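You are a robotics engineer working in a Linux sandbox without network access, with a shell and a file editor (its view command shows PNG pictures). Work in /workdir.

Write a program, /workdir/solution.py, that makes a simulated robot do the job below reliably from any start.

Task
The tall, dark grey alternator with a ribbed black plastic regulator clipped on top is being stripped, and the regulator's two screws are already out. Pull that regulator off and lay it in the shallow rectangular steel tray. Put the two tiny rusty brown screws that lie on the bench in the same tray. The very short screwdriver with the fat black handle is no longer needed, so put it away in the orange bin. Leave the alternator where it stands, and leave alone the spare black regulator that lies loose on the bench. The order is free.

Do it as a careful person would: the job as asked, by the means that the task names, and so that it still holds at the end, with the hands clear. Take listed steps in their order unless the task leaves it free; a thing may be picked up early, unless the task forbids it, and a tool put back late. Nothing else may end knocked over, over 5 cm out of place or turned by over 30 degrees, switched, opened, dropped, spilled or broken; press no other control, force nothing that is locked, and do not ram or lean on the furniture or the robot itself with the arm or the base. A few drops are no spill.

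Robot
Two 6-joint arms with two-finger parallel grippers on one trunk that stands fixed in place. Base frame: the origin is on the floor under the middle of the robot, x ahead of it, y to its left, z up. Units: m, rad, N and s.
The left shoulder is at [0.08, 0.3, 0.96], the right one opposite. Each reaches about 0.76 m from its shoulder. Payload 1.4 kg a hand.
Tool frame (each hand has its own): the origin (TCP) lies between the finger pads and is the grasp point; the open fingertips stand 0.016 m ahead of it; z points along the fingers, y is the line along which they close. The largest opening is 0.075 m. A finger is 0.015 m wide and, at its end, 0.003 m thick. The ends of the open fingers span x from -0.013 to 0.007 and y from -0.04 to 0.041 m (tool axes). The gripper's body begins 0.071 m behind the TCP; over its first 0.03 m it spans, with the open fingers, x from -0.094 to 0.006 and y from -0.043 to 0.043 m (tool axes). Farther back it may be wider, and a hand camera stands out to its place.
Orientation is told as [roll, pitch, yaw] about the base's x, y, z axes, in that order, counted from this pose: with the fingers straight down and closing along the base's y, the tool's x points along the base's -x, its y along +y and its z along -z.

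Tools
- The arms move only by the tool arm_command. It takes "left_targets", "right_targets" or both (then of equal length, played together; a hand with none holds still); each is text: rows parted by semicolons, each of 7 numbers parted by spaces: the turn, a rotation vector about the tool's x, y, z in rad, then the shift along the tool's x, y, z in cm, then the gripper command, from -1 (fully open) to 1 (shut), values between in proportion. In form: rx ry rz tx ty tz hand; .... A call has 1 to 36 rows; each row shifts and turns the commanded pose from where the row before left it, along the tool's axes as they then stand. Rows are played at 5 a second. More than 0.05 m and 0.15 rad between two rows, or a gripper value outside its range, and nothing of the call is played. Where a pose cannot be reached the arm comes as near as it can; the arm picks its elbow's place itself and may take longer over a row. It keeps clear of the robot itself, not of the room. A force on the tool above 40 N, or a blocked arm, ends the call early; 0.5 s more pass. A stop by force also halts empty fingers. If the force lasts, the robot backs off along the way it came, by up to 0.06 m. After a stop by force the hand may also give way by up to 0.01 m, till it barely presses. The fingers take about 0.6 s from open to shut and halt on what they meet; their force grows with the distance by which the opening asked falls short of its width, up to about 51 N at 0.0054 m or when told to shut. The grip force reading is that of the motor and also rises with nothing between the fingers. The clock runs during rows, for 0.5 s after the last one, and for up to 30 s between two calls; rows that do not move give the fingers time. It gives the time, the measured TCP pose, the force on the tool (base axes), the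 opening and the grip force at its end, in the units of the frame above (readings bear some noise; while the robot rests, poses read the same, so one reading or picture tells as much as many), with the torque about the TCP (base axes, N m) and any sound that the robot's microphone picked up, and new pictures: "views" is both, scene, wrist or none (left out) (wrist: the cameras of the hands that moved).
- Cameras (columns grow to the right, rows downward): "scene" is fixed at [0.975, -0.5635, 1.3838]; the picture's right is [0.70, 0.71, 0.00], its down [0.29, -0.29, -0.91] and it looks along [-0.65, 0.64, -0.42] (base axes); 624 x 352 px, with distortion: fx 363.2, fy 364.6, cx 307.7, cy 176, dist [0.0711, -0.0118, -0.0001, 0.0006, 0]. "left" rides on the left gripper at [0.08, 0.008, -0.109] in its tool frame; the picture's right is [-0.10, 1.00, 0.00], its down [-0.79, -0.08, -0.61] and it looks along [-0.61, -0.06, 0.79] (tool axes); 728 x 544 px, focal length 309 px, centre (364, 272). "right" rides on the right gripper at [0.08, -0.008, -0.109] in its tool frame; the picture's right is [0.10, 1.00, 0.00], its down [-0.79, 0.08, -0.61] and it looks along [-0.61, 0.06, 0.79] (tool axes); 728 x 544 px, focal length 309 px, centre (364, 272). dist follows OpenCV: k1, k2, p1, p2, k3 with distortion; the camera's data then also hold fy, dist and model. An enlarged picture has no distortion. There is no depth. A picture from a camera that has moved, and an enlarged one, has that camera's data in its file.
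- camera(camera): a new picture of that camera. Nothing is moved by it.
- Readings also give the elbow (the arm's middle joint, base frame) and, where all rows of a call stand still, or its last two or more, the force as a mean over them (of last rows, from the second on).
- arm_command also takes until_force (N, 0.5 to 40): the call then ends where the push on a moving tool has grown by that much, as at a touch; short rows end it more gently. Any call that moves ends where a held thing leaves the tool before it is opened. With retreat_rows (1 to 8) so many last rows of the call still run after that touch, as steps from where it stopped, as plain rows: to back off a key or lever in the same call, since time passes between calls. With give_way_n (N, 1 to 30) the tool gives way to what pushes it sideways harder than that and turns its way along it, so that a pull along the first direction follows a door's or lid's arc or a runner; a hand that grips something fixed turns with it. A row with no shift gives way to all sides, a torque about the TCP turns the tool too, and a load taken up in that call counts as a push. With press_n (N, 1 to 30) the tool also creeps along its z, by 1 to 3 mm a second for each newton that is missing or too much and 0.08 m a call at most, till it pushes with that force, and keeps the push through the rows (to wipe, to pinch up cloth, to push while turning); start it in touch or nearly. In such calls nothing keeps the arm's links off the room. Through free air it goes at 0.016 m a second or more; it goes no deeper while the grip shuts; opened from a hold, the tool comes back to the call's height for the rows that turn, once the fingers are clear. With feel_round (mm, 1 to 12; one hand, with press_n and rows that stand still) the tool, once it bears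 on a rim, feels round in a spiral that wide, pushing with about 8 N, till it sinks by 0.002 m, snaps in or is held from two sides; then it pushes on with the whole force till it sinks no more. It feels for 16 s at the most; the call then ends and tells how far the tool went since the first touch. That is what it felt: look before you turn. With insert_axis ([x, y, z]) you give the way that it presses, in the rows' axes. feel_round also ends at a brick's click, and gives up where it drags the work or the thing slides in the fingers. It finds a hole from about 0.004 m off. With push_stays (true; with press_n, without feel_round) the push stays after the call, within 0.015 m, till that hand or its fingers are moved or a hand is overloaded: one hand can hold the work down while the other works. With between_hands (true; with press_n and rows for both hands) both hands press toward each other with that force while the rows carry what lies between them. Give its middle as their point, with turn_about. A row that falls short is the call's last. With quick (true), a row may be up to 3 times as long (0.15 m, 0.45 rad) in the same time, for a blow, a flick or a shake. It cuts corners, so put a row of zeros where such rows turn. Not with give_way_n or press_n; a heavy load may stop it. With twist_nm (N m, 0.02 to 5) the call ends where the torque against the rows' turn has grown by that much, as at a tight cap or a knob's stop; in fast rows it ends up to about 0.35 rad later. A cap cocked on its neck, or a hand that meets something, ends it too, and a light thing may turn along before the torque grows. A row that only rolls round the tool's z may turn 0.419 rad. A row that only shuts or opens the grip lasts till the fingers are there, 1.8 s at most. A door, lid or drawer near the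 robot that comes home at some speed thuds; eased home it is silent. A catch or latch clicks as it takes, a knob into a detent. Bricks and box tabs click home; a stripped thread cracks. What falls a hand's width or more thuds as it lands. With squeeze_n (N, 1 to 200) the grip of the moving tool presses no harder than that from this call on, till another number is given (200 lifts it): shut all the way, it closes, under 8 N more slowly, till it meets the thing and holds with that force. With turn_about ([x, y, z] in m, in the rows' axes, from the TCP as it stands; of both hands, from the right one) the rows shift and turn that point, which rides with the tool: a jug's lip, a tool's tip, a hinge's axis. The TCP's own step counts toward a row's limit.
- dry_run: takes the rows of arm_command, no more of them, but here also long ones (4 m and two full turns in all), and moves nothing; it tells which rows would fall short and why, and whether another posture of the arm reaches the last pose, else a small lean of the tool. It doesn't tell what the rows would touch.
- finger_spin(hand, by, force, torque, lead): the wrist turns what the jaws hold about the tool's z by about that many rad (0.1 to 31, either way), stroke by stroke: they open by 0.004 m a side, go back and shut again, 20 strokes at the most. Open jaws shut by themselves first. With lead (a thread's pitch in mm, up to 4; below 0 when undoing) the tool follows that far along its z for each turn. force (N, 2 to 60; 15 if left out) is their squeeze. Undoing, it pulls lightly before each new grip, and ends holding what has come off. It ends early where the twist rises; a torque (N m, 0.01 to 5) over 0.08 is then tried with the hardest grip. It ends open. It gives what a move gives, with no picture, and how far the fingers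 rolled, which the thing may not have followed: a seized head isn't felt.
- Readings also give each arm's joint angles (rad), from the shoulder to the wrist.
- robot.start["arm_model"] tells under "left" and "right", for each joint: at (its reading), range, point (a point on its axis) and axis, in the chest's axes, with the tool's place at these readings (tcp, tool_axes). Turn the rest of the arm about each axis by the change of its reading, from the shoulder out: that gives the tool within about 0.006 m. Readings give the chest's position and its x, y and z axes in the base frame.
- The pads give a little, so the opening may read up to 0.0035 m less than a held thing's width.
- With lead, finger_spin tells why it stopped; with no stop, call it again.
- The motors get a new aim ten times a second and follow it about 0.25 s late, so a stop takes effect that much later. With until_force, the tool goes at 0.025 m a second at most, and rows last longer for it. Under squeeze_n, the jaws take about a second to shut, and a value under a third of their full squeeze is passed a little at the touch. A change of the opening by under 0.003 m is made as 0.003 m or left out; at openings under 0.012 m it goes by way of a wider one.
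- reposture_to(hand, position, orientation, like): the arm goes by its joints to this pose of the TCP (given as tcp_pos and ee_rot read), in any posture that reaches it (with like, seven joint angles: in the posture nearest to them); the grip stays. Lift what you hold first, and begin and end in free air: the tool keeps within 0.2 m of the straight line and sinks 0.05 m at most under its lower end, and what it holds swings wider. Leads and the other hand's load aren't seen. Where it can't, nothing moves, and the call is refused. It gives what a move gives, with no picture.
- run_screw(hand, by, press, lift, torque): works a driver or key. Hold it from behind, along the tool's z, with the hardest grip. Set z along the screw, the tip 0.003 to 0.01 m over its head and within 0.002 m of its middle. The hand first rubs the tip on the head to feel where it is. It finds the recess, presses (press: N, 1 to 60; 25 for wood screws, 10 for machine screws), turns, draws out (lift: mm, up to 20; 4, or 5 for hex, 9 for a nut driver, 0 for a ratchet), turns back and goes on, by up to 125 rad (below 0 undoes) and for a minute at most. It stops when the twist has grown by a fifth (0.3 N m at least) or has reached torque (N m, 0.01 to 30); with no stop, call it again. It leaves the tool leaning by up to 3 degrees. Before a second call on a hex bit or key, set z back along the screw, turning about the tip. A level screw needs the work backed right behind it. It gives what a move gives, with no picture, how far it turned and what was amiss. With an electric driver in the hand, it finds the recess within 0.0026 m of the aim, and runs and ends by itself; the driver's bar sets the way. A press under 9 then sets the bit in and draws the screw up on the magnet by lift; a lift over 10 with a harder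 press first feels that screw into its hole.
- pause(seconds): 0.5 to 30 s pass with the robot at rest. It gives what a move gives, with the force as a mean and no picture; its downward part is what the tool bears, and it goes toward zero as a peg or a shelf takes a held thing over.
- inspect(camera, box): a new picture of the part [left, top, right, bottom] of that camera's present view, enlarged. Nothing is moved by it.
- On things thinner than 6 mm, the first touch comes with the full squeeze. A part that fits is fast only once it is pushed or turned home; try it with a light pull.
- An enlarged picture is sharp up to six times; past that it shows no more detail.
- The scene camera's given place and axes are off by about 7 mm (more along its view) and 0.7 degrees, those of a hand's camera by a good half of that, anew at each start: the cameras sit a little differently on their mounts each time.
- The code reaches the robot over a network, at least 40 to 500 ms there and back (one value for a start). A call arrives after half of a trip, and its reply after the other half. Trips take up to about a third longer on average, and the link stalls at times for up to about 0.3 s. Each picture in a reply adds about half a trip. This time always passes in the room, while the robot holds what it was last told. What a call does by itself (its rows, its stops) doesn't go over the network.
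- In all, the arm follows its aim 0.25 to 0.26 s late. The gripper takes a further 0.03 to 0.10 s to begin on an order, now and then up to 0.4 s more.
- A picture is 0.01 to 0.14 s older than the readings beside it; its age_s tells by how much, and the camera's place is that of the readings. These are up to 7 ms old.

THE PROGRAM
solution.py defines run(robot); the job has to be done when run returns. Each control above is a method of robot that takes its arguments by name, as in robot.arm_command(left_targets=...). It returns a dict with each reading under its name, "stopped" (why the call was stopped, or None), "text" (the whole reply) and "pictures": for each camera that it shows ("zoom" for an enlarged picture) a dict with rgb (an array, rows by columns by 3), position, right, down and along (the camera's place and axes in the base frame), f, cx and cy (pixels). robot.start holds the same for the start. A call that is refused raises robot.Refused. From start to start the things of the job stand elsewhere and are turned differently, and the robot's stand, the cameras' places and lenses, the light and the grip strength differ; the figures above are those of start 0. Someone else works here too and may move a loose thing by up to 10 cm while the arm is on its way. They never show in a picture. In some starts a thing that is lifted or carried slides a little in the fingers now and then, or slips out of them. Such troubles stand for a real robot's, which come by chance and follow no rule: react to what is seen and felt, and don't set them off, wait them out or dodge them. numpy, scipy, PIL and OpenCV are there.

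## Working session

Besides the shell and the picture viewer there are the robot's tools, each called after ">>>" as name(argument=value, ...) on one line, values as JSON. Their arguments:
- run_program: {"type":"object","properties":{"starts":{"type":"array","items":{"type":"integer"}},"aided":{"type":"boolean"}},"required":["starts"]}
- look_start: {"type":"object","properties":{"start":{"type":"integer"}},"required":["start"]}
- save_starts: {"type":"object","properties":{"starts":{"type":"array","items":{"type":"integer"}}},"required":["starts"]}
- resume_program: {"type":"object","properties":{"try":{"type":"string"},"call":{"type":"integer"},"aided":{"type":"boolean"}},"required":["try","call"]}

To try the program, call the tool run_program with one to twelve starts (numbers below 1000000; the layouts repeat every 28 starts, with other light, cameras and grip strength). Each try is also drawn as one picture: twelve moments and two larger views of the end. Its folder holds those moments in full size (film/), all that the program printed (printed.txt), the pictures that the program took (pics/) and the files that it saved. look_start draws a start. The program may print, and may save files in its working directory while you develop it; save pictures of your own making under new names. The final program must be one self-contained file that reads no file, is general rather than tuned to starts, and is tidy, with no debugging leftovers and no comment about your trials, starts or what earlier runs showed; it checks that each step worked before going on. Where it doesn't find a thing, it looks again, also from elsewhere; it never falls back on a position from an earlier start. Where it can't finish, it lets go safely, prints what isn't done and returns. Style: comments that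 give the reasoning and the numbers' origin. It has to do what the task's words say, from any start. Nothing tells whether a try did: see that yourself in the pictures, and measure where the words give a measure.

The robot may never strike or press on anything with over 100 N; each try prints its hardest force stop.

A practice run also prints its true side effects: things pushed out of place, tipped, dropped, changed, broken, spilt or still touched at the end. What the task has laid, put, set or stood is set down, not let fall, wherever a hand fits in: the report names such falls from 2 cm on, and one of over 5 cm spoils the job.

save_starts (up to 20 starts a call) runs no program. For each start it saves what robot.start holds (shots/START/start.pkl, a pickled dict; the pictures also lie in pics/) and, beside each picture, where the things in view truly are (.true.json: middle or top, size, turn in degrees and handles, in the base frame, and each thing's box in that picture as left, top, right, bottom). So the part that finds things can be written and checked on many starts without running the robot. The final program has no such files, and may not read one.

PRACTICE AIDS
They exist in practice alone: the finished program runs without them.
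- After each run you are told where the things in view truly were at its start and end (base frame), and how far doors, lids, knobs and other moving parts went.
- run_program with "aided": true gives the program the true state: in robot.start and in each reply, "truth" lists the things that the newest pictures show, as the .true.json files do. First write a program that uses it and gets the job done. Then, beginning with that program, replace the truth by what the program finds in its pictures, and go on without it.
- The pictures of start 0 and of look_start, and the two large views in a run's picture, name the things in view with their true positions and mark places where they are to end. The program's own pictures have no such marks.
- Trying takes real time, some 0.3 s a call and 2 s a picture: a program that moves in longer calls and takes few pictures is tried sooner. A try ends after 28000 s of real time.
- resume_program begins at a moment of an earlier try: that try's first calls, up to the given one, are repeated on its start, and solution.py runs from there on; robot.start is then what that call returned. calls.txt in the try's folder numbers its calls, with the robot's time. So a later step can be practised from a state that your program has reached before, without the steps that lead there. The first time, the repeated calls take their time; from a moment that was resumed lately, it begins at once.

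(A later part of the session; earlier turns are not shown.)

```bash
cd /workdir && cat src/i_job.py
```

```text
# ---------------------------------------------------------------- the job

WHOLE_BENCH = (0.25, -0.6), (0.8, 0.6)  # all that the arms can reach
SHARED_BENCH = (0.3, -0.3), (0.62, 0.3)  # what both of them can
# What a look from the front misses: behind the near walls, and on either side of the alternator.
NOOKS = [(TRAY, (-0.065, 0, 0)), (BIN, (-0.04, 0, 0)), (ALTERNATOR, (0.04, -0.12, 0)),
         (ALTERNATOR, (0.04, 0.12, 0))]
SPARE = 0.010  # the fingers open by so much to let go
HARMLESS_FALL = 0.045  # a part that falls into its place from higher up is laid down anew
ATTEMPTS = 10  # rounds of looking and acting for one part; the screwdriver needs three at best


def bearing(hand, point):
    return np.arctan2(*(point[:2] - hand.chain.shoulder[:2])[::-1])


class Load:
    """What a hand holds, as points from its fingertips in the tool's axes."""

    def __init__(self, part, form, pose, stance, width):
        """The jaws have lined the thing up with themselves and centred it, but left its pitch."""
        axes, swing = tool_axes(stance), np.cos(pose[3] - stance[3])
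        ahead, pitch = np.sign(swing), np.arctan2(np.sin(pose[4]), np.cos(pose[4]) * abs(swing))
        self.part, self.width, self.flip = part, width, np.arccos(ahead)
        self.lean = stance[4] - ahead * pitch  # at which it is level
        self.origin = (pose[:3] - stance[:3]) @ axes * (1, 0, 1)
        lined_up = posed(pose, stance[3] + self.flip, pitch, ahead * stance[5])
        self.body, blade = (self.origin + turned(points, lined_up) @ axes
                            for points in (form.body, form.blade))
        self.points, self.middle = np.r_[self.body, blade], self.body.mean(0)

    def resting(self, x, y, floor, heading, lean):
        """The stance in which it rests on this floor with its middle at x, y."""
        axes = tool_axes(posed((x, y, floor), heading, lean))
        xy = (x, y) - axes[:2] @ self.middle
        return posed((*xy, floor - (self.body @ axes[2]).min()), heading, lean)

    def pose_below(self, stance, bench):
        xy = stance[:2] + tool_axes(stance)[:2] @ self.origin
        return posed((*xy, bench + self.part.height), stance[3] + self.flip)


class Job:
    def __init__(self, robot):
        self.hands = [Hand(robot, side) for side in ("left", "right")]
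        self.room = None
        self.laid = set()  # the parts that came down gently and were not touched since
        self.touched = False  # has a hand gone for a part in this round?

    def prepare(self):
        """Look over the bench, calibrate the arms on it, and note where things seem to be."""
        for hand in self.hands:  # up and back from the bench's edge first
            hand.move(posed((0.33, hand.stance[1], hand.chain.points[1, 2] + 0.02), 0, 10 * DEG))
        shots = {hand: survey(hand) for hand in self.hands}
        for hand in self.hands:
            hand.find_fingers(shots[hand])
        spots = calibrate(self.hands, [(hand, *shot) for hand in shots for shot in shots[hand]])
        for hand in self.hands:
            grey = colour_at([hand.view(*shot) for shot in shots[hand]], spots)
            # No channel is dimmed, so that overexposed white stays white.
            hand.balance, hand.home = grey.max() / grey, hand.stance
        self.room = Room(spots, [hand.view(*shot) for hand in self.hands for shot in shots[hand]])
        log('bench %.4f' % self.room.bench)
        for thing in (TRAY, BIN, SEATED, SCREWDRIVER, *SCREWS):
            found = thing.find(self.room.views, WHOLE_BENCH, self.room, proof=0.7)
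            if found:
                self.room.note(thing, found[0])
        for thing in (SEATED, BIN, TRAY):  # the hands do not go down before these are known
            if thing not in self.room.poses:
                self.locate(thing)
        self.room.first_poses = dict(self.room.poses)

    # ------------------------------------------------------------ moving

    def hand_for(self, point):
        """The hand that holds something, or else the nearer one; the one on the tray's side
        counts as 12 cm nearer, since most of the work is its own."""
        tray = self.room.poses.get(TRAY, np.zeros(3))

        def way(shoulder):
            return distance(shoulder, point[:3]) - 0.12 * (shoulder[1] * tray[1] > 0)

        return min(self.hands, key=lambda hand: (hand.load is None, way(hand.chain.shoulder)))

    @staticmethod
    def shape(hand, opening=0):
        points = gripper_points(max(opening, hand.reading.opening))
        return points if hand.load is None else np.r_[points, hand.load.points]

    def check_hold(self, hand, stopped):
        """The fingers go on shutting when a load slips out, so the opening tells of it."""
        if hand.load is not None and stopped:
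            hand.set_opening(0)  # time for the fingers to shut, if they are empty
        if hand.load is not None and hand.reading.opening < 0.3 * hand.load.width:
            load, hand.load = hand.load, None
            self.room.poses[load.part] = load.pose_below(hand.stance, self.room.bench)
            lowest = hand.stance[2] + (load.body @ tool_axes(hand.stance)[2]).min()
            if lowest - self.room.bench < HARMLESS_FALL:
                self.laid.add(load.part)
            hand.set_opening(0.02)  # the fingers may have caught an end of it
            raise Trouble(f"the {load.part.name} slipped out of the fingers")

    def step(self, hand, stance, speed):
        """One straight move; sag and friction leave the hand 22 mm off at the worst."""
        stopped = hand.move(stance, speed)["stopped"]
        log('   step', hand.side, np.r_[stance[:3] * 1e3, stance[3:] / DEG], (hand.stance - stance)[:3] * 1e3, '%.1f' % (hand.reading.opening * 1e3), hand.reading.force)
        self.check_hold(hand, stopped)
        if stopped or distance(hand.stance[:3], stance[:3]) > 0.03:
            raise Trouble(f"the {hand.side} hand was held up")

    def travel(self, hand, goal):
        for stance in Route(self.room, hand, goal, self.shape(hand)).corners():
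            self.step(hand, stance, 0.12 if hand.load is None else 0.08)

    def park(self, but=None):
        for hand in self.hands:
            away = distance(hand.stance[:3], hand.home[:3]) > 0.03
            if away and hand is not but and hand.load is None:
                self.travel(hand, hand.home)

    def go_in(self, hand, stance, start):
        """From the start of the way in to its end, gently; returns what is missing of it."""
        if distance(hand.stance[:2], start[:2]) > 0.004:
            self.step(hand, start, 0.04)
        # A flat way leads under an overhang, where a few mm of height count: it is crept all along.
        back, stopped = unit(start[:3] - stance[:3]), None
        if back[2] > 0.6:  # friction alone reads up to 15 N
            stopped = hand.move(stance + posed(0.008 * back), 0.04, until_force=18)["stopped"]
        miss = stance[:3] - hand.stance[:3] if stopped else hand.creep(stance)
        self.check_hold(hand, stopped)
        return miss

    # ------------------------------------------------------------ looking

    def look_at(self, point):
        """Pictures of a place from three sides, each as steep as the arm's reach allows. The hand
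        stays short of the alternator's shaft: the back of the bench is full of tall things."""
        room, hand, views = self.room, self.hand_for(point), []
        farthest = room.posts[ALTERNATOR][0][0] if ALTERNATOR in room.posts else room.front + 0.08
        self.park(but=hand)
        for side in np.array([30, 0, -30]) * DEG * np.sign(hand.stance[1] - point[1]):
            heading = bearing(hand, point) - side
            options = [(0.03 * lean + 0.1 * way + 0.02 * abs(askew),
                        backed_off(posed(point, heading + askew, lean), way))
                       for way, askew, lean in grid((0.11, 0.14, 0.18, 0.22),
                                                    np.arange(-20, 21, 10) * DEG,
                                                    np.arange(10, 61, 5) * DEG)]
            options = [(cost + 0.02 * room.obscured(stance[:3] + tool_axes(stance) @ CAMERA, point),
                        stance) for cost, stance in options if stance[0] < farthest]
            stance, _ = room.choose([hand], options, self.shape(hand, WIDEST),
                                    lambda s: raised(s, -0.025))
            if stance is not None:
                self.travel(hand, stance)
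                if hand.load is None and hand.reading.opening < 0.04:  # they are in the view
                    hand.set_opening(WIDEST)
                views.append(hand.look())
        for box in (TRAY, BIN):
            if views and box in room.poses and distance(room.poses[box][:2], point[:2]) < 0.16:
                for pose in box.find(views, around(room.poses[box], 0.2), room, proof=1.6)[:1]:
                    room.note(box, pose)
        return views

    def spot(self, forms, lead):
        """Look at one place; returns the form of a thing that fits best there, or None. A good
        match that lies well aside gets a look of its own, and the two looks are rated together."""
        views = []
        for _ in range(2):
            views += self.look_at(lead)
            found = [(rating / form.least_rating, form, pose) for form in forms if views
                     for rating, pose in form.rated(views, around(lead), self.room)]
            proof, form, pose = max(found, key=lambda entry: entry[0], default=(0, None, lead))
            if proof < 0.75 or distance(pose[:3], lead[:3]) < 0.04:
                break
            lead = pose
        if proof < 1:
            return None
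        self.room.note(form, pose)
        return form

    def leads(self, forms):
        """Places to look at: where the thing was and the nooks near that, what a new look round
        suggests, and the other nooks."""
        room = self.room
        last = [room.poses[form] for form in forms if form in room.poses][:1]
        nooks = [placed([offset], room.poses[thing])[0, :2] for thing, offset in NOOKS
                 if thing in room.poses and isinstance(forms[0], Part)]
        nooks = [np.r_[xy, room.bench + forms[0].height] for xy in nooks]
        near = [bool(last) and distance(nook[:2], last[0][:2]) < 0.12 for nook in nooks]
        yield from last + [nook for nook, is_near in zip(nooks, near) if is_near]
        self.park()
        room.views = [hand.view(*shot) for hand in self.hands if hand.load is None
                      for shot in survey(hand)]
        yield from forms[0].find(room.views, WHOLE_BENCH, room, proof=0.5)[:2]
        if len(forms) > 1:
            yield from room.newly_black(room.views, Chart(*WHOLE_BENCH, 3 * MM))[:3]
        yield from (nook for nook, is_near in zip(nooks, near) if not is_near)

    def locate(self, *forms):
        """Find a thing in one of the forms that it may have now; returns that form."""
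        for lead in self.leads(forms):
            form = self.spot(forms, lead)
            if form:
                return form
        raise Trouble(f"the {forms[0].name} was not found")

    def locate_regulator(self):
        poses = self.room.poses
        if not any(form in poses for form in LOOSE):
            return self.locate(SEATED)
        form, place = (REGULATOR, REGULATOR) if REGULATOR in self.laid else (CROOKED, SEATED)
        return place in poses and self.spot([form], poses[place]) or self.locate(*LOOSE)

    def moved_box(self, view):
        """A container that this view plainly shows in a new place, or None."""
        for box in (TRAY, BIN):
            found = box.find([view], around(self.room.poses[box], 0.2), self.room, proof=2)
            if found and not alike(found[0], self.room.poses[box], 0.014):
                return box
        return None

    def confirm(self, hand, thing):
        """A last look from the start of the way in: is the thing still there? So flat a view tells
        little of a small thing's distance, so it only corrects the pose sideways."""
        view, pose = hand.look(), self.room.poses[thing]
        if view.place[2] < pose[2] + 0.01:  # behind flat fingers the camera sees nothing of it
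            return True
        if isinstance(thing, Container):
            found = thing.find([view], around(pose, 0.2), self.room)
            return bool(found) and alike(found[0], pose, 0.008)
        if self.moved_box(view):
            return False
        if isinstance(thing, (Screw, MountedRegulator)):
            view = hand.zoom(view, pose[:3], 0.05)
        ray = unit(pose[:3] - view.place)
        across = unit(np.cross(ray, UP))
        for seen in thing.find([view], around(pose, 0.08), self.room, proof=0.6):
            miss = seen[:3] - pose[:3]
            if np.linalg.norm(np.cross(miss, ray)) < 0.007 and np.linalg.norm(miss) < 0.02:
                log('   sideways %.1f' % (miss @ across * 1e3))
                self.room.note(thing, pose + posed(miss @ across * across))
                return True
        return False

    def approach(self, hand, thing, plan, way_in):
        """Go to the start of the way in, and again if things have moved; returns the stance."""
        poses, unmoved = self.room.poses, False
        for _ in range(4):
            self.park(but=hand)
            before, stance = dict(poses), plan()
            if stance is None:
                raise Trouble(f"the {hand.side} hand finds no room at the {thing.name}")
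            self.travel(hand, way_in(stance))
            if unmoved or self.confirm(hand, thing):
                return moved_along(stance, before[thing], poses[thing])
            if self.locate(*forms_of(thing)) is not thing:
                break
            unmoved = all(alike(before[t], poses[t], 0.008) for t in (thing, TRAY, BIN))
        raise Trouble(f"the {thing.name} does not keep still")

    # ------------------------------------------------------------ picking up and laying down

    def way_in(self, form, stance):
        return (BIN if self.room.holds(BIN, form) else form).way_in(stance)

    def grasp(self, hand, form):
        """The opening and the stance of the grip with the most room, or None."""
        room, pose, found = self.room, self.room.poses[form], []
        way_in = functools.partial(self.way_in, form)
        leeway = [ALTERNATOR if isinstance(form, MountedRegulator) else form], 3 * MM
        for rank, (opening, points) in enumerate(form.grips):
            # Nothing else may come between the fingers, and neither of them below the bench.
            between = grid((0,), np.linspace(-1, 1, 17) * opening / 2, (0,))
            jaws = np.r_[gripper_points(opening), between, between + (-0.03, 0, -0.03)]
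            options = [(cost, raised(stance, max(0, room.bench - stance[2] + np.abs(
                tool_axes(stance)[2, :2]) @ (0.005, opening / 2))))
                       for cost, stance in form.grasps(pose, opening, points, bearing(hand, pose))]
            stance, merit = room.choose([hand], options, jaws, way_in, *leeway)
            if stance is not None:
                found.append((merit - 0.005 * rank, opening, stance))
                if merit > CLEAR - 0.005:  # no later grip can beat it
                    break
        return max(found, key=lambda entry: entry[0])[1:] if found else None

    def pick(self, hand, part, form):
        """Grip and lift a part; the opening shows whether the fingers have it."""
        def plan():
            opening, stance = self.grasp(hand, form) or (hand.reading.opening, None)
            hand.set_opening(opening)
            return stance

        stance = self.approach(hand, form, plan, functools.partial(self.way_in, form))
        top, opening, self.touched = self.way_in(form, stance), hand.reading.opening, True
        if np.abs(self.go_in(hand, stance, top)).max() > 0.006:
            trouble = "met something"
        else:
            hand.set_opening(0, form.sink, squeeze_n=form.squeeze)
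            log('  grip %.1f' % (hand.reading.opening * 1e3), hand.reading.force)
            width = hand.reading.opening
            trouble = f"shut to {width / MM:.1f} mm"
            if form.widths[0] < width < form.widths[1]:
                hand.load = Load(part, form, self.room.poses[form], hand.stance, width)
                self.room.clear_away(part)
                self.laid.discard(part)
                if self.lift(hand, stance, top, form.lift_speed):
                    return
                hand.load, trouble = None, "could not lift"
            hand.set_opening(opening)
        self.room.snags.append(stance)
        self.step(hand, top, 0.05)
        raise Trouble(f"the fingers {trouble} at the {form.name}")

    def rake(self, screw):
        """Draw a screw out from under the alternator, where open fingers do not fit. Shut and
        tilted, they reach in behind it from the side."""
        room, shape, options = self.room, gripper_points(0), []
        for heading, lean, tilt in grid(np.arange(-30, 91, 5), np.arange(0, 36, 5),
                                        np.outer((1, -1), (20, 35, 46, 52, 58)).flat) * DEG:
            x, _, z = tool_axes(posed(UP, 0, lean, tilt)) @ shape[shape[:, 2] > -0.03].T
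            behind = 0.010 - x[z < z.min() + 0.01].min()  # half the screw and 4 mm to spare
            foot = posed((*room.poses[screw][:2], room.bench), heading, lean, tilt)
            options.append((0, shifted(foot, behind, 0.003 * np.sign(tilt), MM - z.min())))

        def ways(stance):
            """In from the side, and the stroke toward the robot."""
            return (shifted(stance, 0, -0.03 * np.sign(stance[5]), 0.01),
                    shifted(stance, -0.028, 0, 0))

        (stance, _), hand = max(((room.choose([hand], options, shape, ways, [screw]), hand)
                                 for hand in self.hands), key=lambda entry: entry[0][1])
        if stance is None:
            raise Trouble("no hand gets at the screw")
        side, end = ways(stance)
        self.park(but=hand)
        hand.set_opening(0)
        self.travel(hand, side)
        for goal in (side, stance, end):
            hand.creep(goal)
        room.note(screw, room.poses[screw] + (end - stance) / 2)
        self.step(hand, ways(end)[0], 0.04)

    def lift(self, hand, stance, top, speed):
        """Straight up if there is room, as the way in may begin beyond the bench's edge."""
        path = np.linspace(stance, raised(stance, top[2] - stance[2]), 5)
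        gaps = [self.room.clearance(point, self.shape(hand)) for point in path]
        if min(gaps) > min(gaps[0], 0.008) - MM and hand.reaches(path[-1]):
            top = path[-1]
        stopped = hand.move(top, speed)["stopped"]
        log('   lift', (hand.stance - top)[:3] * 1e3, '%.1f' % (hand.reading.opening * 1e3), hand.reading.force)
        self.check_hold(hand, stopped)
        return distance(hand.stance[:3], top[:3]) < 0.022

    def let_go(self, hand, stance, top):
        """Lower the load till it rests, open a little, and draw back."""
        lowest = [(p @ tool_axes(stance)[2]).min() for p in (hand.load.points, hand.load.body)]
        if self.go_in(hand, stance, top)[2] < -0.02 - np.ptp(lowest):  # a blade may touch first
            self.room.snags.append(stance)
            self.step(hand, top, 0.05)
            raise Trouble(f"the {hand.load.part.name} met something on its way down")
        self.release(hand, top)

    def release(self, hand, top):
        self.room.note(hand.load.part, hand.load.pose_below(hand.stance, self.room.bench))
        hand.load = None
        hand.set_opening(min(hand.reading.opening + SPARE, WIDEST))
        self.step(hand, top, 0.05)

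    @staticmethod
    def leans(load):
        """Options (cost, lean) to lay a load down; at another lean it lands on one end."""
        tips = [(abs(wrap(change, np.pi)), load.lean + change)
                for change in np.arange(-180, 180, 5) * DEG]
        return [(load.part.tip_cost * tip, lean) for tip, lean in tips
                if 0 < lean < 72 * DEG and tip < load.part.most_tip + DEG]

    def lay_in(self, hand, box):
        """Set the load down at the place in the container that has the most room."""
        def plan():
            pose, floor = self.room.poses[box], self.room.bench + box.floor
            options = [(cost + more, hand.load.resting(*placed([(x, y, 0)], pose)[0, :2], floor,
                                                       pose[3] + heading, lean))
                       for cost, x, y, heading in hand.load.part.places
                       for more, lean in self.leans(hand.load)]
            shape = self.shape(hand, hand.reading.opening + SPARE)
            for short in (0, 0.005, 0.01):  # where the hand does not fit, it lets go just above
                higher = [(cost, raised(stance, short)) for cost, stance in options]
                stance, _ = self.room.choose([hand], higher, shape, box.way_in)
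                if stance is not None:
                    return stance
            return None

        stance = self.approach(hand, box, plan, box.way_in)
        part = hand.load.part
        self.let_go(hand, stance, box.way_in(stance))
        self.laid.add(part)

    def free_places(self, load, toward):
        """Options (cost, stance) to lay a load on bare bench, well away from its edge."""
        room, chart, options = self.room, Chart(*SHARED_BENCH, 2 * MM), []
        bare = room.bare_bench(chart)
        footprint = grid(np.arange(-15, 40, 3), np.arange(-24, 25, 3), (0,)) * MM
        for heading in np.arange(-50, 51, 10) * DEG:
            pattern = footprint @ turn([0, 0, -heading])
            covered = 1 - chart.correlate(bare, pattern, 1 / len(pattern))
            for i, j in np.argwhere(covered[::2, ::2] < 0.08) * 2:
                point = np.r_[chart.xy[i, j], room.bench]
                inland = room.inland(point)
                if inland > 0.016 and all(outside_box(point, room.poses[box], box.size) > 0
                                          for box in (TRAY, BIN)):
                    cost = (0.05 * covered[i, j] + 0.002 * abs(heading)
                            + 0.3 * max(0, 0.03 - inland) + 0.05 * distance(point[:2], toward[:2]))
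                    options += [(cost + 0.01 * abs(lean - load.lean),
                                 load.resting(*point, heading, lean))
                                for lean in np.array([26, 32, 38, 44]) * DEG]
        return options

    def lay_on_bench(self, hands, toward):
        """The first hand lays its load where all these hands reach it."""
        hand, part = hands[0], hands[0].load.part
        above = functools.partial(raised, height=0.03)
        for _ in range(3):
            stance, _ = self.room.choose(hands, self.free_places(hand.load, toward),
                                         self.shape(hand, part.grips[0][0]), above)
            if stance is None:
                break
            self.travel(hand, above(stance))
            moved = self.moved_box(hand.look())
            if not moved:
                return self.let_go(hand, stance, above(stance))
            self.locate(moved)
        raise Trouble(f"there is no free place for the {part.name}")

    # ------------------------------------------------------------ the steps

    def advance(self, part):
        """Look where the part is and bring it one stage on; True once it is seen in its place."""
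        room = self.room
        taker = min(self.hands, key=lambda h: distance(h.chain.shoulder, room.poses[part.box][:3]))
        hand = next((hand for hand in self.hands if hand.load is not None), None)
        if hand is None:
            form = self.locate_regulator() if part is REGULATOR else self.locate(*forms_of(part))
            inside = room.holds(part.box, form)
            if inside and part in self.laid:
                return True
            near = self.hand_for(room.poses[form])
            hand = next((hand for hand in sorted(self.hands, key=lambda h: h is not near)
                         if self.grasp(hand, form) is not None), None)
            if hand is None:
                if inside:  # it fell in, and where the fingers cannot set it right
                    return True
                if part not in SCREWS:
                    raise Trouble(f"no hand gets at the {form.name}")
                self.rake(part)
                return False
            self.pick(hand, part, form)
        if hand is taker:
            self.lay_in(hand, part.box)
        else:  # neither arm reaches both ends of the bench
            self.lay_on_bench([hand, taker], room.poses[part.box])
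        return False

    def unload(self, hand):
        """Get rid of a load without letting it fall: on bare bench, or else on what is below."""
        try:
            self.lay_on_bench([hand], hand.stance)
        except Trouble:
            if hand.load is not None:
                top = hand.stance
                hand.move(np.r_[top[:2], self.room.bench, top[3:]], 0.025, until_force=15)
                self.release(hand, top)

    def put_away(self, part):
        """Returns None when it is done, or else what stood in the way."""
        troubles = []
        for _ in range(ATTEMPTS):
            log('==', part.name)
            try:
                if self.advance(part):
                    return None
            except Trouble as trouble:
                log('TROUBLE', trouble)
                troubles.append(str(trouble))
                # A grip can be tried another way; other trouble that comes twice will stay.
                if troubles.count(troubles[-1]) == (4 if "fingers" in troubles[-1] else 2):
                    break
        for hand in self.hands:
            if hand.load is not None:
                self.unload(hand)
        return troubles[-1] if troubles else "it was not seen there"


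def run(robot):
    # The screws go first: they lie on the only free strip of the bench, where the screwdriver
    # changes hands and where a falling regulator would hit them.
    parts = (*SCREWS, SCREWDRIVER, REGULATOR)
    job, undone = Job(robot), dict.fromkeys(parts, "it was not begun")
    try:
        job.prepare()
        # Laid things may be moved too. So the screws are checked before the regulator joins them,
        # and all is looked over until a round passes in which nothing had to be touched.
        for order in ((*SCREWS, SCREWDRIVER, *SCREWS, REGULATOR), parts, parts):
            job.touched = False
            for part in order:
                undone[part] = job.put_away(part)
            if not job.touched:
                break
        job.park()
    except Trouble as trouble:
        print(f"Stopped: {trouble}.")
    for part, reason in undone.items():
        if reason:
            print(f"Not done: the {part.name} into the {part.box.name}: {reason}.")
```

```bash
cd /workdir && cat src/g_things.py
```

```text
# ---------------------------------------------------------------- finding things
# Shapes are in mm, as measured in calibrated hand pictures.

def mirrored(half):
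    return list(half) + [(x, -y, z) for x, y, z in half[::-1]]


def arc(x, y, z, radius, first, last):
    return [(x + radius * np.cos(a), y + radius * np.sin(a), z)
            for a in np.linspace(first, last, 1 + int((last - first) / 15)) * DEG]


def rim(length, width, corner):
    x, y = length / 2 - corner, width / 2 - corner
    loop = mirrored(arc(x, y, 0, corner, 0, 90) + arc(-x, y, 0, corner, 90, 180))
    return loop + loop[:1]


def block(length, width, bottom, top):
    """Points all over a block about the origin."""
    ends = [(-length / 2, length / 2, -width / 2, width / 2, z) for z in (bottom, top)]
    return filled(wedge(*ends), 8) * MM


def alike(pose, other, tolerance):
    """A turn counts by how far it moves a point 50 mm from the origin."""
    swing = distance(*turned([(0.05, 0, 0)], [pose, other]))
    return max(distance(pose[:3], other[:3]), swing) < tolerance


def around(point, radius=0.16):
    """An area that still holds a thing after someone has moved it by 10 cm."""
    return point[:2] - radius, point[:2] + radius


def showing(views, pose):
    """The nearest few views that have this place in sight."""
    spots = pose[:3] + grid((-0.03, 0, 0.03), (-0.03, 0, 0.03), (0,))
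    views = [view for view in views if view.sees(spots).mean() > 0.3]
    return sorted(views, key=lambda v: distance(v.place, pose[:3]) - v.sees(spots).mean())[:5]


def colour_at(views, points):
    """The usual colour that the views show at these points."""
    seen = [sample(v.rgb, v.pixels(points))[v.sees(points) > 0.5] for v in views]
    return np.median(np.concatenate(seen + [[(128, 128, 128)]]), 0)


class Thing:
    """Something to be found. Its least rating lies between what it gets and what clutter gets."""
    posts = ()  # upright cylinders that it takes up: x, y, radius, bottom and top over the bench
    period = np.pi  # it looks the same after this turn
    chart_step, least_views = 2 * MM, 1

    def candidates(self, views, chart, room, last):
        """Poses with their ratings: a sweep over all places and yaws, then a fit of the best."""
        guesses = self.sweep(views, chart, room) + ([] if last is None else [last])
        found = []
        for pose in guesses:
            best = showing([v for v in views if not room.hidden(v.place, pose, 0.012)], pose)
            if len(best) >= min(len(views), self.least_views):
                pose, rating = self.fit(best, pose, room)
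                found.append((pose, rating - self.doubt(pose, room)))
        return found

    def doubt(self, pose, room):
        """What speaks against this pose, as so much less rating."""
        return 0

    def rated(self, views, area, room):
        """The poses in this area at which the thing may be with their ratings, the best first."""
        last, found = room.poses.get(self), []
        for pose, rating in self.candidates(views, Chart(*area, self.chart_step), room, last):
            ahead = 0 if last is None else last[3]
            pose = posed(pose, ahead + wrap(pose[3] - ahead, self.period), *pose[4:])
            # Where it was before, less proof will do.
            unmoved = last is not None and alike(pose, last, 0.012)
            if room.inland(pose) > -0.015:
                found.append((rating * (1.5 if unmoved else 1), pose))
        found.sort(key=lambda entry: -entry[0])
        log('  find', self.name, len(views), ' | '.join('%.2f %s %s' % (r, np.round(p[:3] * 1e3).astype(int), np.round(p[3:] / DEG).astype(int)) for r, p in found[:3]))
        return found

    def find(self, views, area, room, proof=1.0):
        return [pose for rating, pose in self.rated(views, area, room)
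                if rating > proof * self.least_rating]


class EdgedThing(Thing):
    """A thing that is known by its edges and by a colour."""
    least_rating = 0.15
    attitudes, yaw_step = [(0, 0, 0)], 4 * DEG  # the sweep's rise in mm, pitch and roll in degrees
    steps = posed((2 * MM, 2 * MM, 0), 2 * DEG)  # how the fit moves it

    def sweep(self, views, chart, room):
        """The outline is laid over the charts' edges, in layers of 6 mm, at every place and yaw."""
        z = room.bench + self.height
        field = functools.cache(lambda level: chart.edges(views, z + level))

        def rate(pose):
            points = placed(self.outline.points, pose)
            tx, ty, tz = turned(self.outline.tangents, pose).T
            levels = np.round((points[:, 2] - z) / 0.006) * 0.006
            weights = np.array([tx * tx - ty * ty, -2 * tx * ty])  # 0 for upright edges
            return sum(chart.correlate(field(level)[..., i], points[levels == level],
                                       weights[i, levels == level])
                       for level in set(levels[np.abs(tz) < 0.9]) for i in (0, 1))

        guesses = []
        for rise, pitch, roll in self.attitudes:
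            poses = [posed((0, 0, z + rise * MM), yaw, pitch * DEG, roll * DEG)
                     for yaw in np.arange(0, self.period, self.yaw_step)]
            guesses += [pose for pose in chart.best_poses(rate, poses, 30) if self.has_colour(
                showing(views, pose), pose)][:2 + 3 // len(self.attitudes)]
        return guesses

    def fit(self, views, pose, room):
        """The nearest pose whose edges lie on those in the pictures, and how well they do."""
        for blur in (2, 1):
            pose, rating = climb(lambda p: self.outline.match(views, p, blur), pose,
                                 self.steps * blur / 2, 3)
        # Stripes and clutter match just as well a little to the side; the thing itself does not.
        aside = [posed(at, *pose[3:]) for at in placed(grid((-7, 7), (-7, 7), (0,)) * MM, pose)]
        return pose, rating - max(0, self.outline.match(views, aside, 1).mean())


class Container(EdgedThing):
    """Known by the outer and the inner edge of its rim; the measures are in mm."""
    floor = 0.003  # over the bench

    def __init__(self, name, length, width, height, wall, corner, has_colour):
        rims = [rim(length - 2 * d, width - 2 * d, max(0, corner - d)) for d in (0, wall)]
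        self.outline = Outline([np.array(line) * MM for line in rims], 4 * MM)
        self.name, self.has_colour = name, has_colour
        self.size, self.height = np.array([length, width]) * MM, height * MM

    def way_in(self, stance):
        return raised(stance, self.height + CLEAR + DROOP)


def is_black(views, points):
    colour = colour_at(views, points)
    return colour.max() < 130 and np.ptp(colour) < 30


def is_grey(views, pose):
    colour = colour_at(views, placed(grid((-50, 0, 50), (-30, 0, 30), (0,)) * MM, pose))
    return colour.min() > 0.65 * colour.max()


def is_orange(views, pose):
    red, green, blue = colour_at(views, placed(grid((-60, 0, 60), (-30, 0, 30), (0,)) * MM, pose))
    return red > 2 * blue and green > 1.3 * blue and green > 0.3 * red


TRAY = Container("steel tray", 149, 100, 21, 2, 10, is_grey)
BIN = Container("orange bin", 166, 99, 68, 2.5, 0, is_orange)


# ---------------------------------------------------------------- the parts to be put away

class Part(Thing):
    """A thing to be picked up. It has: body, points all over it; grips, each an opening of the
    fingers and points on it that they may go round, the best grip first; widths, what a good grip
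    may read; box, where it belongs; and places, the options (cost, x, y, heading) for its middle
    in that box."""
    squeeze, sink = 200, 0  # N, here no limit; and how far the hand goes down as it shuts
    depths = (0.007, 0.003)  # the fingertips go so far past the point of the grip
    most_tip, tip_cost = 30 * DEG, 0.011  # how far from level it may be laid down; cost per rad
    blade = np.zeros((0, 3))  # points where it may or may not stick out further
    lift_speed, run_up = 0.05, 0.04  # the way in begins clear of the thickest part, the handle

    def grasps(self, pose, opening, points, bearing):
        """Options (cost, stance) across the long axis; a loose thing lines up as the jaws shut.
        Tilted, or with their very tips, the fingers get at a thing that lies by a wall."""
        options, body, axis = [], placed(self.body, pose), turned([(1, 0, 0)], pose)[0]
        for swing, tilt in grid(np.arange(0, 360, 10), np.arange(-30, 31, 15)) * DEG:
            heading, roll = wrap(pose[3] + swing), np.sign(np.cos(swing)) * pose[5] + tilt
            askew = abs(np.arcsin(axis @ tool_axes(posed(pose, heading, 0, roll))[:, 1]))
            if abs(wrap(heading - bearing)) > 110 * DEG or askew > 41 * DEG:
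                continue
            for (point, at), lean, depth in itertools.product(
                    zip(points, placed(points, pose)), np.arange(6, 63, 6) * DEG, self.depths):
                stance = backed_off(posed(at, heading, lean, roll), -depth)
                x, y, z = ((body - stance[:3]) @ tool_axes(stance)).T
                between = (z < 0) & (0.83 * z - 0.007 < x) & (x < 0.007)  # the fingers' outline
                spare = opening / 2 - np.abs(y[between]).max(initial=0)
                if spare > 1.5 * MM:
                    options.append((0.03 * askew + 0.01 * abs(tilt) + 0.004 * abs(roll)
                                    + 0.01 * abs(lean - 30 * DEG) + 0.5 * (self.depths[0] - depth)
                                    + 0.2 * distance(point, points.mean(0)) + max(0, 0.005 - spare),
                                    stance))
        return options

    def way_in(self, stance):
        """Along the fingers, but flat ones too come from a little above."""
        along = tool_axes(posed(stance, stance[3], min(stance[4], 72 * DEG), stance[5]))[:, 2]
        return stance - posed(self.run_up * along)


class Screw(Part):
    """A 10 mm head on a short shank, known by its colour; it stands on the shank or lies."""
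    name, height, least_rating, chart_step = "screw", 0.008, 0.6, MM
    body, posts = block(10, 10, -8, 4), np.array([(0, 0, 6, 0, 16)]) * MM
    grips, widths, squeeze, box = [(0.024, None)], (0.002, 0.014), 30, TRAY
    most_tip, tip_cost, sink = 70 * DEG, 0.005, 0.005  # the fingertips sweep along the bench
    # At the tray's near end, which leaves the rest of it to the regulator.
    places = [(0.1 * (abs(x + 0.047) + abs(abs(y) - 0.02)) + 0.004 * abs(heading), x, y, heading)
              for x, y, heading in grid(np.arange(-55, -34, 4) * MM, np.arange(-28, 29, 4) * MM,
                                        np.arange(-30, 41, 10) * DEG)]

    @staticmethod
    def rustiness(colours, step):
        """1 where a chart shows a screw's colour: darker and yellower than what is round it, with
        red over green over blue by some 10 % each. Leads, bin and copper are far more vivid."""
        own = np.log(cv2.GaussianBlur(colours, (0, 0), 1.2 * MM / step) + 8)
        around = np.log(cv2.medianBlur(colours.astype(np.uint8), 2 * round(0.016 / step) + 1) + 8.0)
        red, yellow = own[..., 0] - own[..., 1], own[..., 1] - own[..., 2]
        cues = [(around - own).mean(2) / 0.25, (yellow - around[..., 1] + around[..., 2]) / 0.035,
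                (red + 0.01) / 0.03, (0.24 - red) / 0.06, (0.22 - yellow) / 0.06,
                (0.45 - np.ptp(around, axis=2)) / 0.1]
        return np.clip(cues, 0, 1).prod(0)

    def candidates(self, views, chart, room, last):
        """Screw-sized rusty spots, but for those on the other things; lying, it is half as high."""
        return [(pose, rating) for height in (self.height, self.height / 2)
                for pose, rating in self.spots(views, chart, room.bench + height)
                if not room.taken(pose[:2], but=[self])]

    def spots(self, views, chart, z):
        colours, seen = chart.colours(views, z)
        for colour, shown in zip(colours, seen):  # the black fingers are no background
            colour[~shown] = np.median(colour[shown], 0) if shown.any() else 0
        ranges = [np.linalg.norm(chart.xy - view.place[:2], axis=2) for view in views]
        seen &= np.where(seen, ranges, np.inf).argsort(0).argsort(0) < 4  # the four nearest views
        rust = sum(self.rustiness(c, chart.step) * shown for c, shown in zip(colours, seen))
        rust = (rust / min(len(views), 4)).astype(np.float32)
        ring = np.array(arc(0, 0, 0, 13, 0, 345)) * MM  # larger brown things reach out to here
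        rating = cv2.GaussianBlur(rust, (0, 0), 2.5 * MM / chart.step)
        rating -= 2 * chart.correlate(rust, ring, 1 / len(ring))
        return [(posed((*chart.xy[i, j], z)), rating[i, j])
                for i, j in chart.peaks(rating, 10, 0.006)]

    def grasps(self, pose, opening, points, bearing):
        """From any side, and under the alternator with flat fingers. It goes to the middle of the
        pads, as any of their edges would shoot it off like a cherry stone."""
        options, middle = [], np.array([-0.004, 0, -0.007])  # in tool axes, from the fingertips
        angles = grid(np.arange(-90, 91, 10), np.arange(15, 90, 6), (-25, 0, 25)) * DEG
        for askew, lean, tilt in angles:
            stance = posed(pose, bearing + askew, lean, tilt)
            options.append((0.004 * abs(askew) + 0.006 * lean + 0.015 * abs(tilt),
                            stance - posed(tool_axes(stance) @ middle)))
        return options


class Screwdriver(Part):
    """Known by its handle: a black rod with round ends on a paler ground. The origin is the
    handle's middle; x points to the blade. That is hard to see, so both ends get room for it."""
    name, height, period, least_rating = "screwdriver", 0.016, 2 * np.pi, 0.35
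    body = np.array([(x, y, z) for x in np.linspace(-30, 32, 11) for y, z, _ in
                     arc(0, 0, 0, np.interp(x, (20, 32), (15.5, 7)), 0, 345)[::2]]) * MM
    blade = block(118, 4, -2, 2)
    posts = np.array([(x, 0, 14 if abs(x) < 30 else 9, 0, 34) for x in range(-54, 55, 12)]) * MM
    grips = [(0.042, grid((-10, 0, 10), (-3, 0, 3), (0,)) * MM),
             (0.020, grid((42, 45, 48), (-3, 0, 3), (0,)) * MM)]  # the blade stands off any wall
    widths, depths, most_tip, box = (0.004, 0.036), (0.011, 0.005), 90 * DEG, BIN
    places = [(0.02 * abs(x + 0.015), x, 0, 0) for x in np.arange(-20, 21, 4) * MM]
    steps = posed((3 * MM, 3 * MM, 0), 4 * DEG)
    # Points all round its silhouette: the share of the way to an end, and the outward direction.
    loop = np.array([(end, end * np.cos(a), np.sin(a)) for end in (-1, 1)
                     for a in np.linspace(-90, 90, 15) * DEG]
                    + [(at, 0, side) for side in (-1, 1) for at in np.linspace(-0.9, 0.9, 15)])

    def sweep(self, views, chart, room):
        # Inside the handle all views see black; on each side of it some view sees the ground.
        light = chart.lightest(views, room, self.height)
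        inside = grid(np.arange(-26, 27, 4), (-10, -5, 0, 5, 10), (0,)) * MM
        sides = np.array_split(Outline([np.array(rim(92, 50, 24)) * MM], 3 * MM).points, 4)

        def rate(pose):
            within, *beside = (chart.correlate(light, turned(points, pose), 1 / len(points))
                               for points in (inside, *sides))
            return np.min(beside, 0) - within

        poses = [posed((0, 0, room.bench + self.height), yaw) for yaw in np.arange(0, 180, 8) * DEG]
        return chart.best_poses(rate, poses, 10)

    def contrast(self, view, poses, width, room):
        """For each pose and point of the loop: 1 where it is far darker inside than outside, and
        whether the view shows that point."""
        axis, ray = turned([(1, 0, 0)], poses), unit(poses[:, None, :3] - view.place)
        side = unit(np.cross(axis, ray))
        share, along, across = self.loop.T[..., None]
        outward = along * np.cross(ray, side) + across * side
        # The handle is 64 mm long, with edges rounded by 8 mm, and 30 mm thick give or take 3.
        radial = outward - (outward * axis).sum(-1, keepdims=True) * axis
        radial /= np.linalg.norm(radial, axis=-1, keepdims=True) + 0.1
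        points = poses[:, None, :3] + (24 * share * axis + 7.7 * radial + 8 * outward) * MM
        offsets = (1.5 * MM + width * np.array([0, 0.5, 1]).reshape(3, 1, 1, 1)) * outward
        out, inner = (sample(view.light, view.pixels(points + s * offsets)) for s in (1, -1))
        shown = view.sees(points + offsets[2]) * view.sees(points - offsets[2]) > 0.9
        shown &= ~room.walled_off(view.place, points + offsets[1])
        return np.tanh(2 * (out - inner)).mean(0), shown

    def match(self, views, poses, width, room):
        ratings = []
        for view in views:
            steps, shown = self.contrast(view, poses, width, room)
            # Other black things fill a part of the outline; only the handle has no weak stretch.
            weakest = np.sort(np.where(shown, steps, 1))[:, :15].mean(1)
            # A glimpse does not count in full.
            usual = (steps * shown).sum(1) / np.maximum(shown.sum(1), 40)
            ratings.append(np.minimum(usual, (usual + weakest) / 2))
        # From some sides it is hidden, or stands against other black things.
        return np.average(np.sort(ratings, 0)[::-1][:3], 0, (2, 2, 1)[:len(views)])

    def fit(self, views, pose, room):
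        for width in (6 * MM, 3 * MM):
            pose, rating = climb(lambda poses: self.match(views, poses, width, room), pose,
                                 self.steps * width / (6 * MM), 2)
        both = [pose, posed(pose, pose[3] + np.pi, -pose[4])]
        return max(both, key=lambda p: sum(self.blade_match(v, p, room) for v in views)), rating

    @staticmethod
    def blade_match(view, pose, room):
        """How plain the blade's two edges are, 6 mm apart and up to 4 mm off the handle's axis."""
        axis = turned([(1, 0, 0)], pose)[0]
        points = pose[:3] + grid(np.arange(-7, 8), np.arange(38, 51)).reshape(15, -1, 2) @ [
            unit(np.cross(axis, pose[:3] - view.place)), axis] * MM
        lines = (view.edge_match(points, axis, 1) * ~room.walled_off(view.place, points)).mean(1)
        return np.minimum(lines[:-6], lines[6:]).max()

    def doubt(self, pose, room):
        """Whatever else looked like it in the first pictures is a shadow or another thing."""
        first, views = room.first_poses.get(SCREWDRIVER, pose), showing(room.first_views, pose)
        if distance(first[:3], pose[:3]) < 0.03 or not views:
            return 0
        return max(0, self.match(views, pose[None], 4 * MM, room)[0])


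class FallenScrewdriver(Screwdriver):
    """After a fall it may lean on a rim or stand in a gap. It is then told from the clutter by
    being black where nothing was."""
    name, least_rating, least_views, chart_step = "fallen screwdriver", 0.4, 2, 3 * MM
    steps, run_up = posed((3 * MM, 3 * MM, 3 * MM), 8 * DEG, 8 * DEG), 0.09  # past its upper end

    def sweep(self, views, chart, room):
        guesses = super().sweep(views, chart, room)[:4]
        for point in room.newly_black(views, chart)[:4]:
            ray = unit(point - min(views, key=lambda view: distance(view.place, point)).place)
            trials = grid(np.arange(-24, 25, 8), np.arange(0, 180, 18), np.arange(-72, 91, 18))
            poses = np.array([posed(point + way * ray, yaw, pitch)
                              for way, yaw, pitch in trials * (MM, DEG, DEG)])
            ratings = self.match(showing(views, point) or views, poses, 8 * MM, room)
            guesses += list(poses[np.argsort(-ratings)[:2]])
        return guesses

    def doubt(self, pose, room):
        """It neither floats nor sinks into the bench by more than the fit's error."""
        body = placed(self.body, pose)
        gap = min(body[:, 2].min() - room.bench, room.gap(body, but=DRIVER_FORMS))
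        return super().doubt(pose, room) + max(0, abs(gap) - 0.008) / 0.03


class Regulator(EdgedThing, Part):
    """The regulator, right way up on the bench or in the tray. The origin is on its body's top,
    where that is widest; x points to its round cap, which goes over the alternator's shaft."""
    name, height, period, least_rating = "regulator", 0.018, 2 * np.pi, 0.27
    steps = posed((2 * MM, 2 * MM, 1.5 * MM), 2 * DEG)
    posts = np.array([(x, 0, 20, 0, 30) for x in (-8, 15, 40)]) * MM
    grips = [(opening * MM, np.array([point]) * MM)  # by its body, its socket or its cap
             for opening, point in ((58, (2, 0, -5)), (34, (-22, 0, -7)), (48, (47, 0, -8)))]
    widths, box = (0.009, 0.046), TRAY
    places = [(0.1 * abs(x - 0.018) + 0.1 * abs(y) + 0.01 * abs(heading), x, y, heading)
              for x, y, heading in grid(np.arange(-22, 27, 4) * MM, np.arange(-12, 13, 6) * MM,
                                        np.arange(-10, 21, 10) * DEG)]
    edges = [mirrored([(14, 12, 0), (14, 19.3, 0), (0, 21, 0), (-15.3, 11.8, 0), (-15.3, 9.3, 0),
                       (-28, 9.3, 0)]),  # body and socket
             mirrored([(-28, 9.3, 0), (-28, 9.3, -10.5)]),  # the socket's mouth
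             mirrored([(11.5, 12, 0.9), (-6.5, 12, 0.9)]),  # the ribbed plate
             arc(44.5, 0, 11.8, 14, 0, 360),  # the cap, and then two metal strips
             *[[(18, y, 6.8), (30, y, 6.8)] for y in (-6.6, -3.8, 3.8, 6.6)]]
    body = np.r_[block(86, 19, -16, 0) + (0.015, 0, 0), block(20, 38, -16, 0) + (0.004, 0, 0),
                 block(24, 26, -16, 12) + (0.044, 0, 0),  # with its cap and its two ears
                 block(12, 60, -16, -12) + (0.024, 0, 0)]

    def __init__(self):
        self.outline = Outline([np.array(line) * MM for line in self.edges], 1.5 * MM)

    def has_colour(self, views, pose):
        return is_black(views, placed(grid((-20, -10, 44), (-5, 5), (0,)) * MM, pose))

    def doubt(self, pose, room):
        """What lay here in the first pictures already is the spare one."""
        views = showing(room.first_views, pose)
        return 1 if views and self.fit(views, pose, room)[1] > 0.6 * self.least_rating else 0


class MountedRegulator(Regulator):
    """The regulator on the alternator. At that height the spare one cannot match."""
    name, height, least_rating, lift_speed = "regulator on the alternator", 0.141, 0.2, 0.025
    posts, doubt, grips, widths = (), Thing.doubt, Regulator.grips[:1], (0.036, 0.046)

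    def has_colour(self, views, pose):
        """The alternator's body, under the cap, is about as dark."""
        under = placed(grid((14, 44, 74), (-30, 0, 30), (-100, -70, -40)) * MM, pose)
        return super().has_colour(views, pose) and is_black(views, under)

    def grasps(self, pose, opening, points, bearing):
        """By the body's two sides, as upright as the arm's reach allows."""
        point = placed([(0.008, 0, -0.010)], pose)[0]
        return [(0.01 * lean, posed(point, wrap(pose[3] + flip), lean, np.cos(flip) * pose[5]))
                for flip, lean in grid((0, 180), np.arange(36, 72, 2)) * DEG]

    def way_in(self, stance):
        """Straight up: the shaft stands 20 mm deep in the cap, and the arm may sag by as much."""
        return raised(stance, 0.048)


class CrookedRegulator(MountedRegulator):
    """If it slips during the pull, its cap comes to lie on top of the shaft."""
    attitudes = [(5, 12, 0)]
    steps = posed((2 * MM, 2 * MM, 1.5 * MM), 2 * DEG, 3 * DEG, 3 * DEG)


class FallenRegulator(Regulator):
    """After a fall it may lean on the tray's rim or on the alternator."""
    name, height, least_rating, steps = "fallen regulator", 0.021, 0.3, CrookedRegulator.steps * 2
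    attitudes = [(0, 0, 0), (0, 12, 0), (10, -8, 0), (8, 28, 0)] + [
        (rise, pitch, side * roll) for rise, roll in ((5, 22), (9, 45), (18, 45))
        for pitch in (0, 16) for side in (1, -1)]
    yaw_step, chart_step = 8 * DEG, 3 * MM


class UpturnedRegulator(FallenRegulator):
    """It may land on its back; the origin is then on its underside."""
    edges = [mirrored([(30, 8, 0), (14, 8, 0), (14, 19, 0), (0, 21, 0), (-17, 11.8, 0)]),  # body
             mirrored([(-17, 8, -5.5), (-28, 8, -5.5)]),  # socket
             *[arc(43, 0, 2, radius, 0, 360) for radius in (10.5, 14)],  # the hollow cap
             *[arc(24, y, 1.2, radius, 0, 360) for y in (-23, 23) for radius in (3, 6.5)]]  # bushes
    body = (0, 0, -0.016) - Regulator.body * (-1, 1, 1)


class Alternator(Thing):
    """Its pose is that of the regulator on it."""
    height = MountedRegulator.height
    # Its drum, which rounds off to the pulley that it stands on; the shaft or cap; the regulator's
    # socket; a lug with its web; and four bolts' bosses.
    posts = np.array([(44.5, 0, radius, bottom, top) for radius, bottom, top in
                      ((67, 34, 148), (61, 28, 34), (54, 23, 28), (32, 0, 23), (30, 148, 156))]
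                     + [(-19, 0, 13, 120, 144), (-39, -39.5, 12, 35, 59), (-22, -31, 15, 35, 59)]
                     + [(44.5 + 70 * np.cos(a), 70 * np.sin(a), 8, 44, 100)
                        for a in np.arange(29, 360, 90) * DEG]) * MM


ALTERNATOR, SCREWS = Alternator(), (Screw(), Screw())
SCREWDRIVER, REGULATOR = Screwdriver(), Regulator()
SEATED, CROOKED = MountedRegulator(), CrookedRegulator()
# The forms in which one and the same thing may turn up.
DRIVER_FORMS = SCREWDRIVER, FallenScrewdriver()
LOOSE = REGULATOR, UpturnedRegulator(), FallenRegulator()


def forms_of(thing):
    return next((forms for forms in (DRIVER_FORMS, LOOSE) if thing in forms), (thing,))
```

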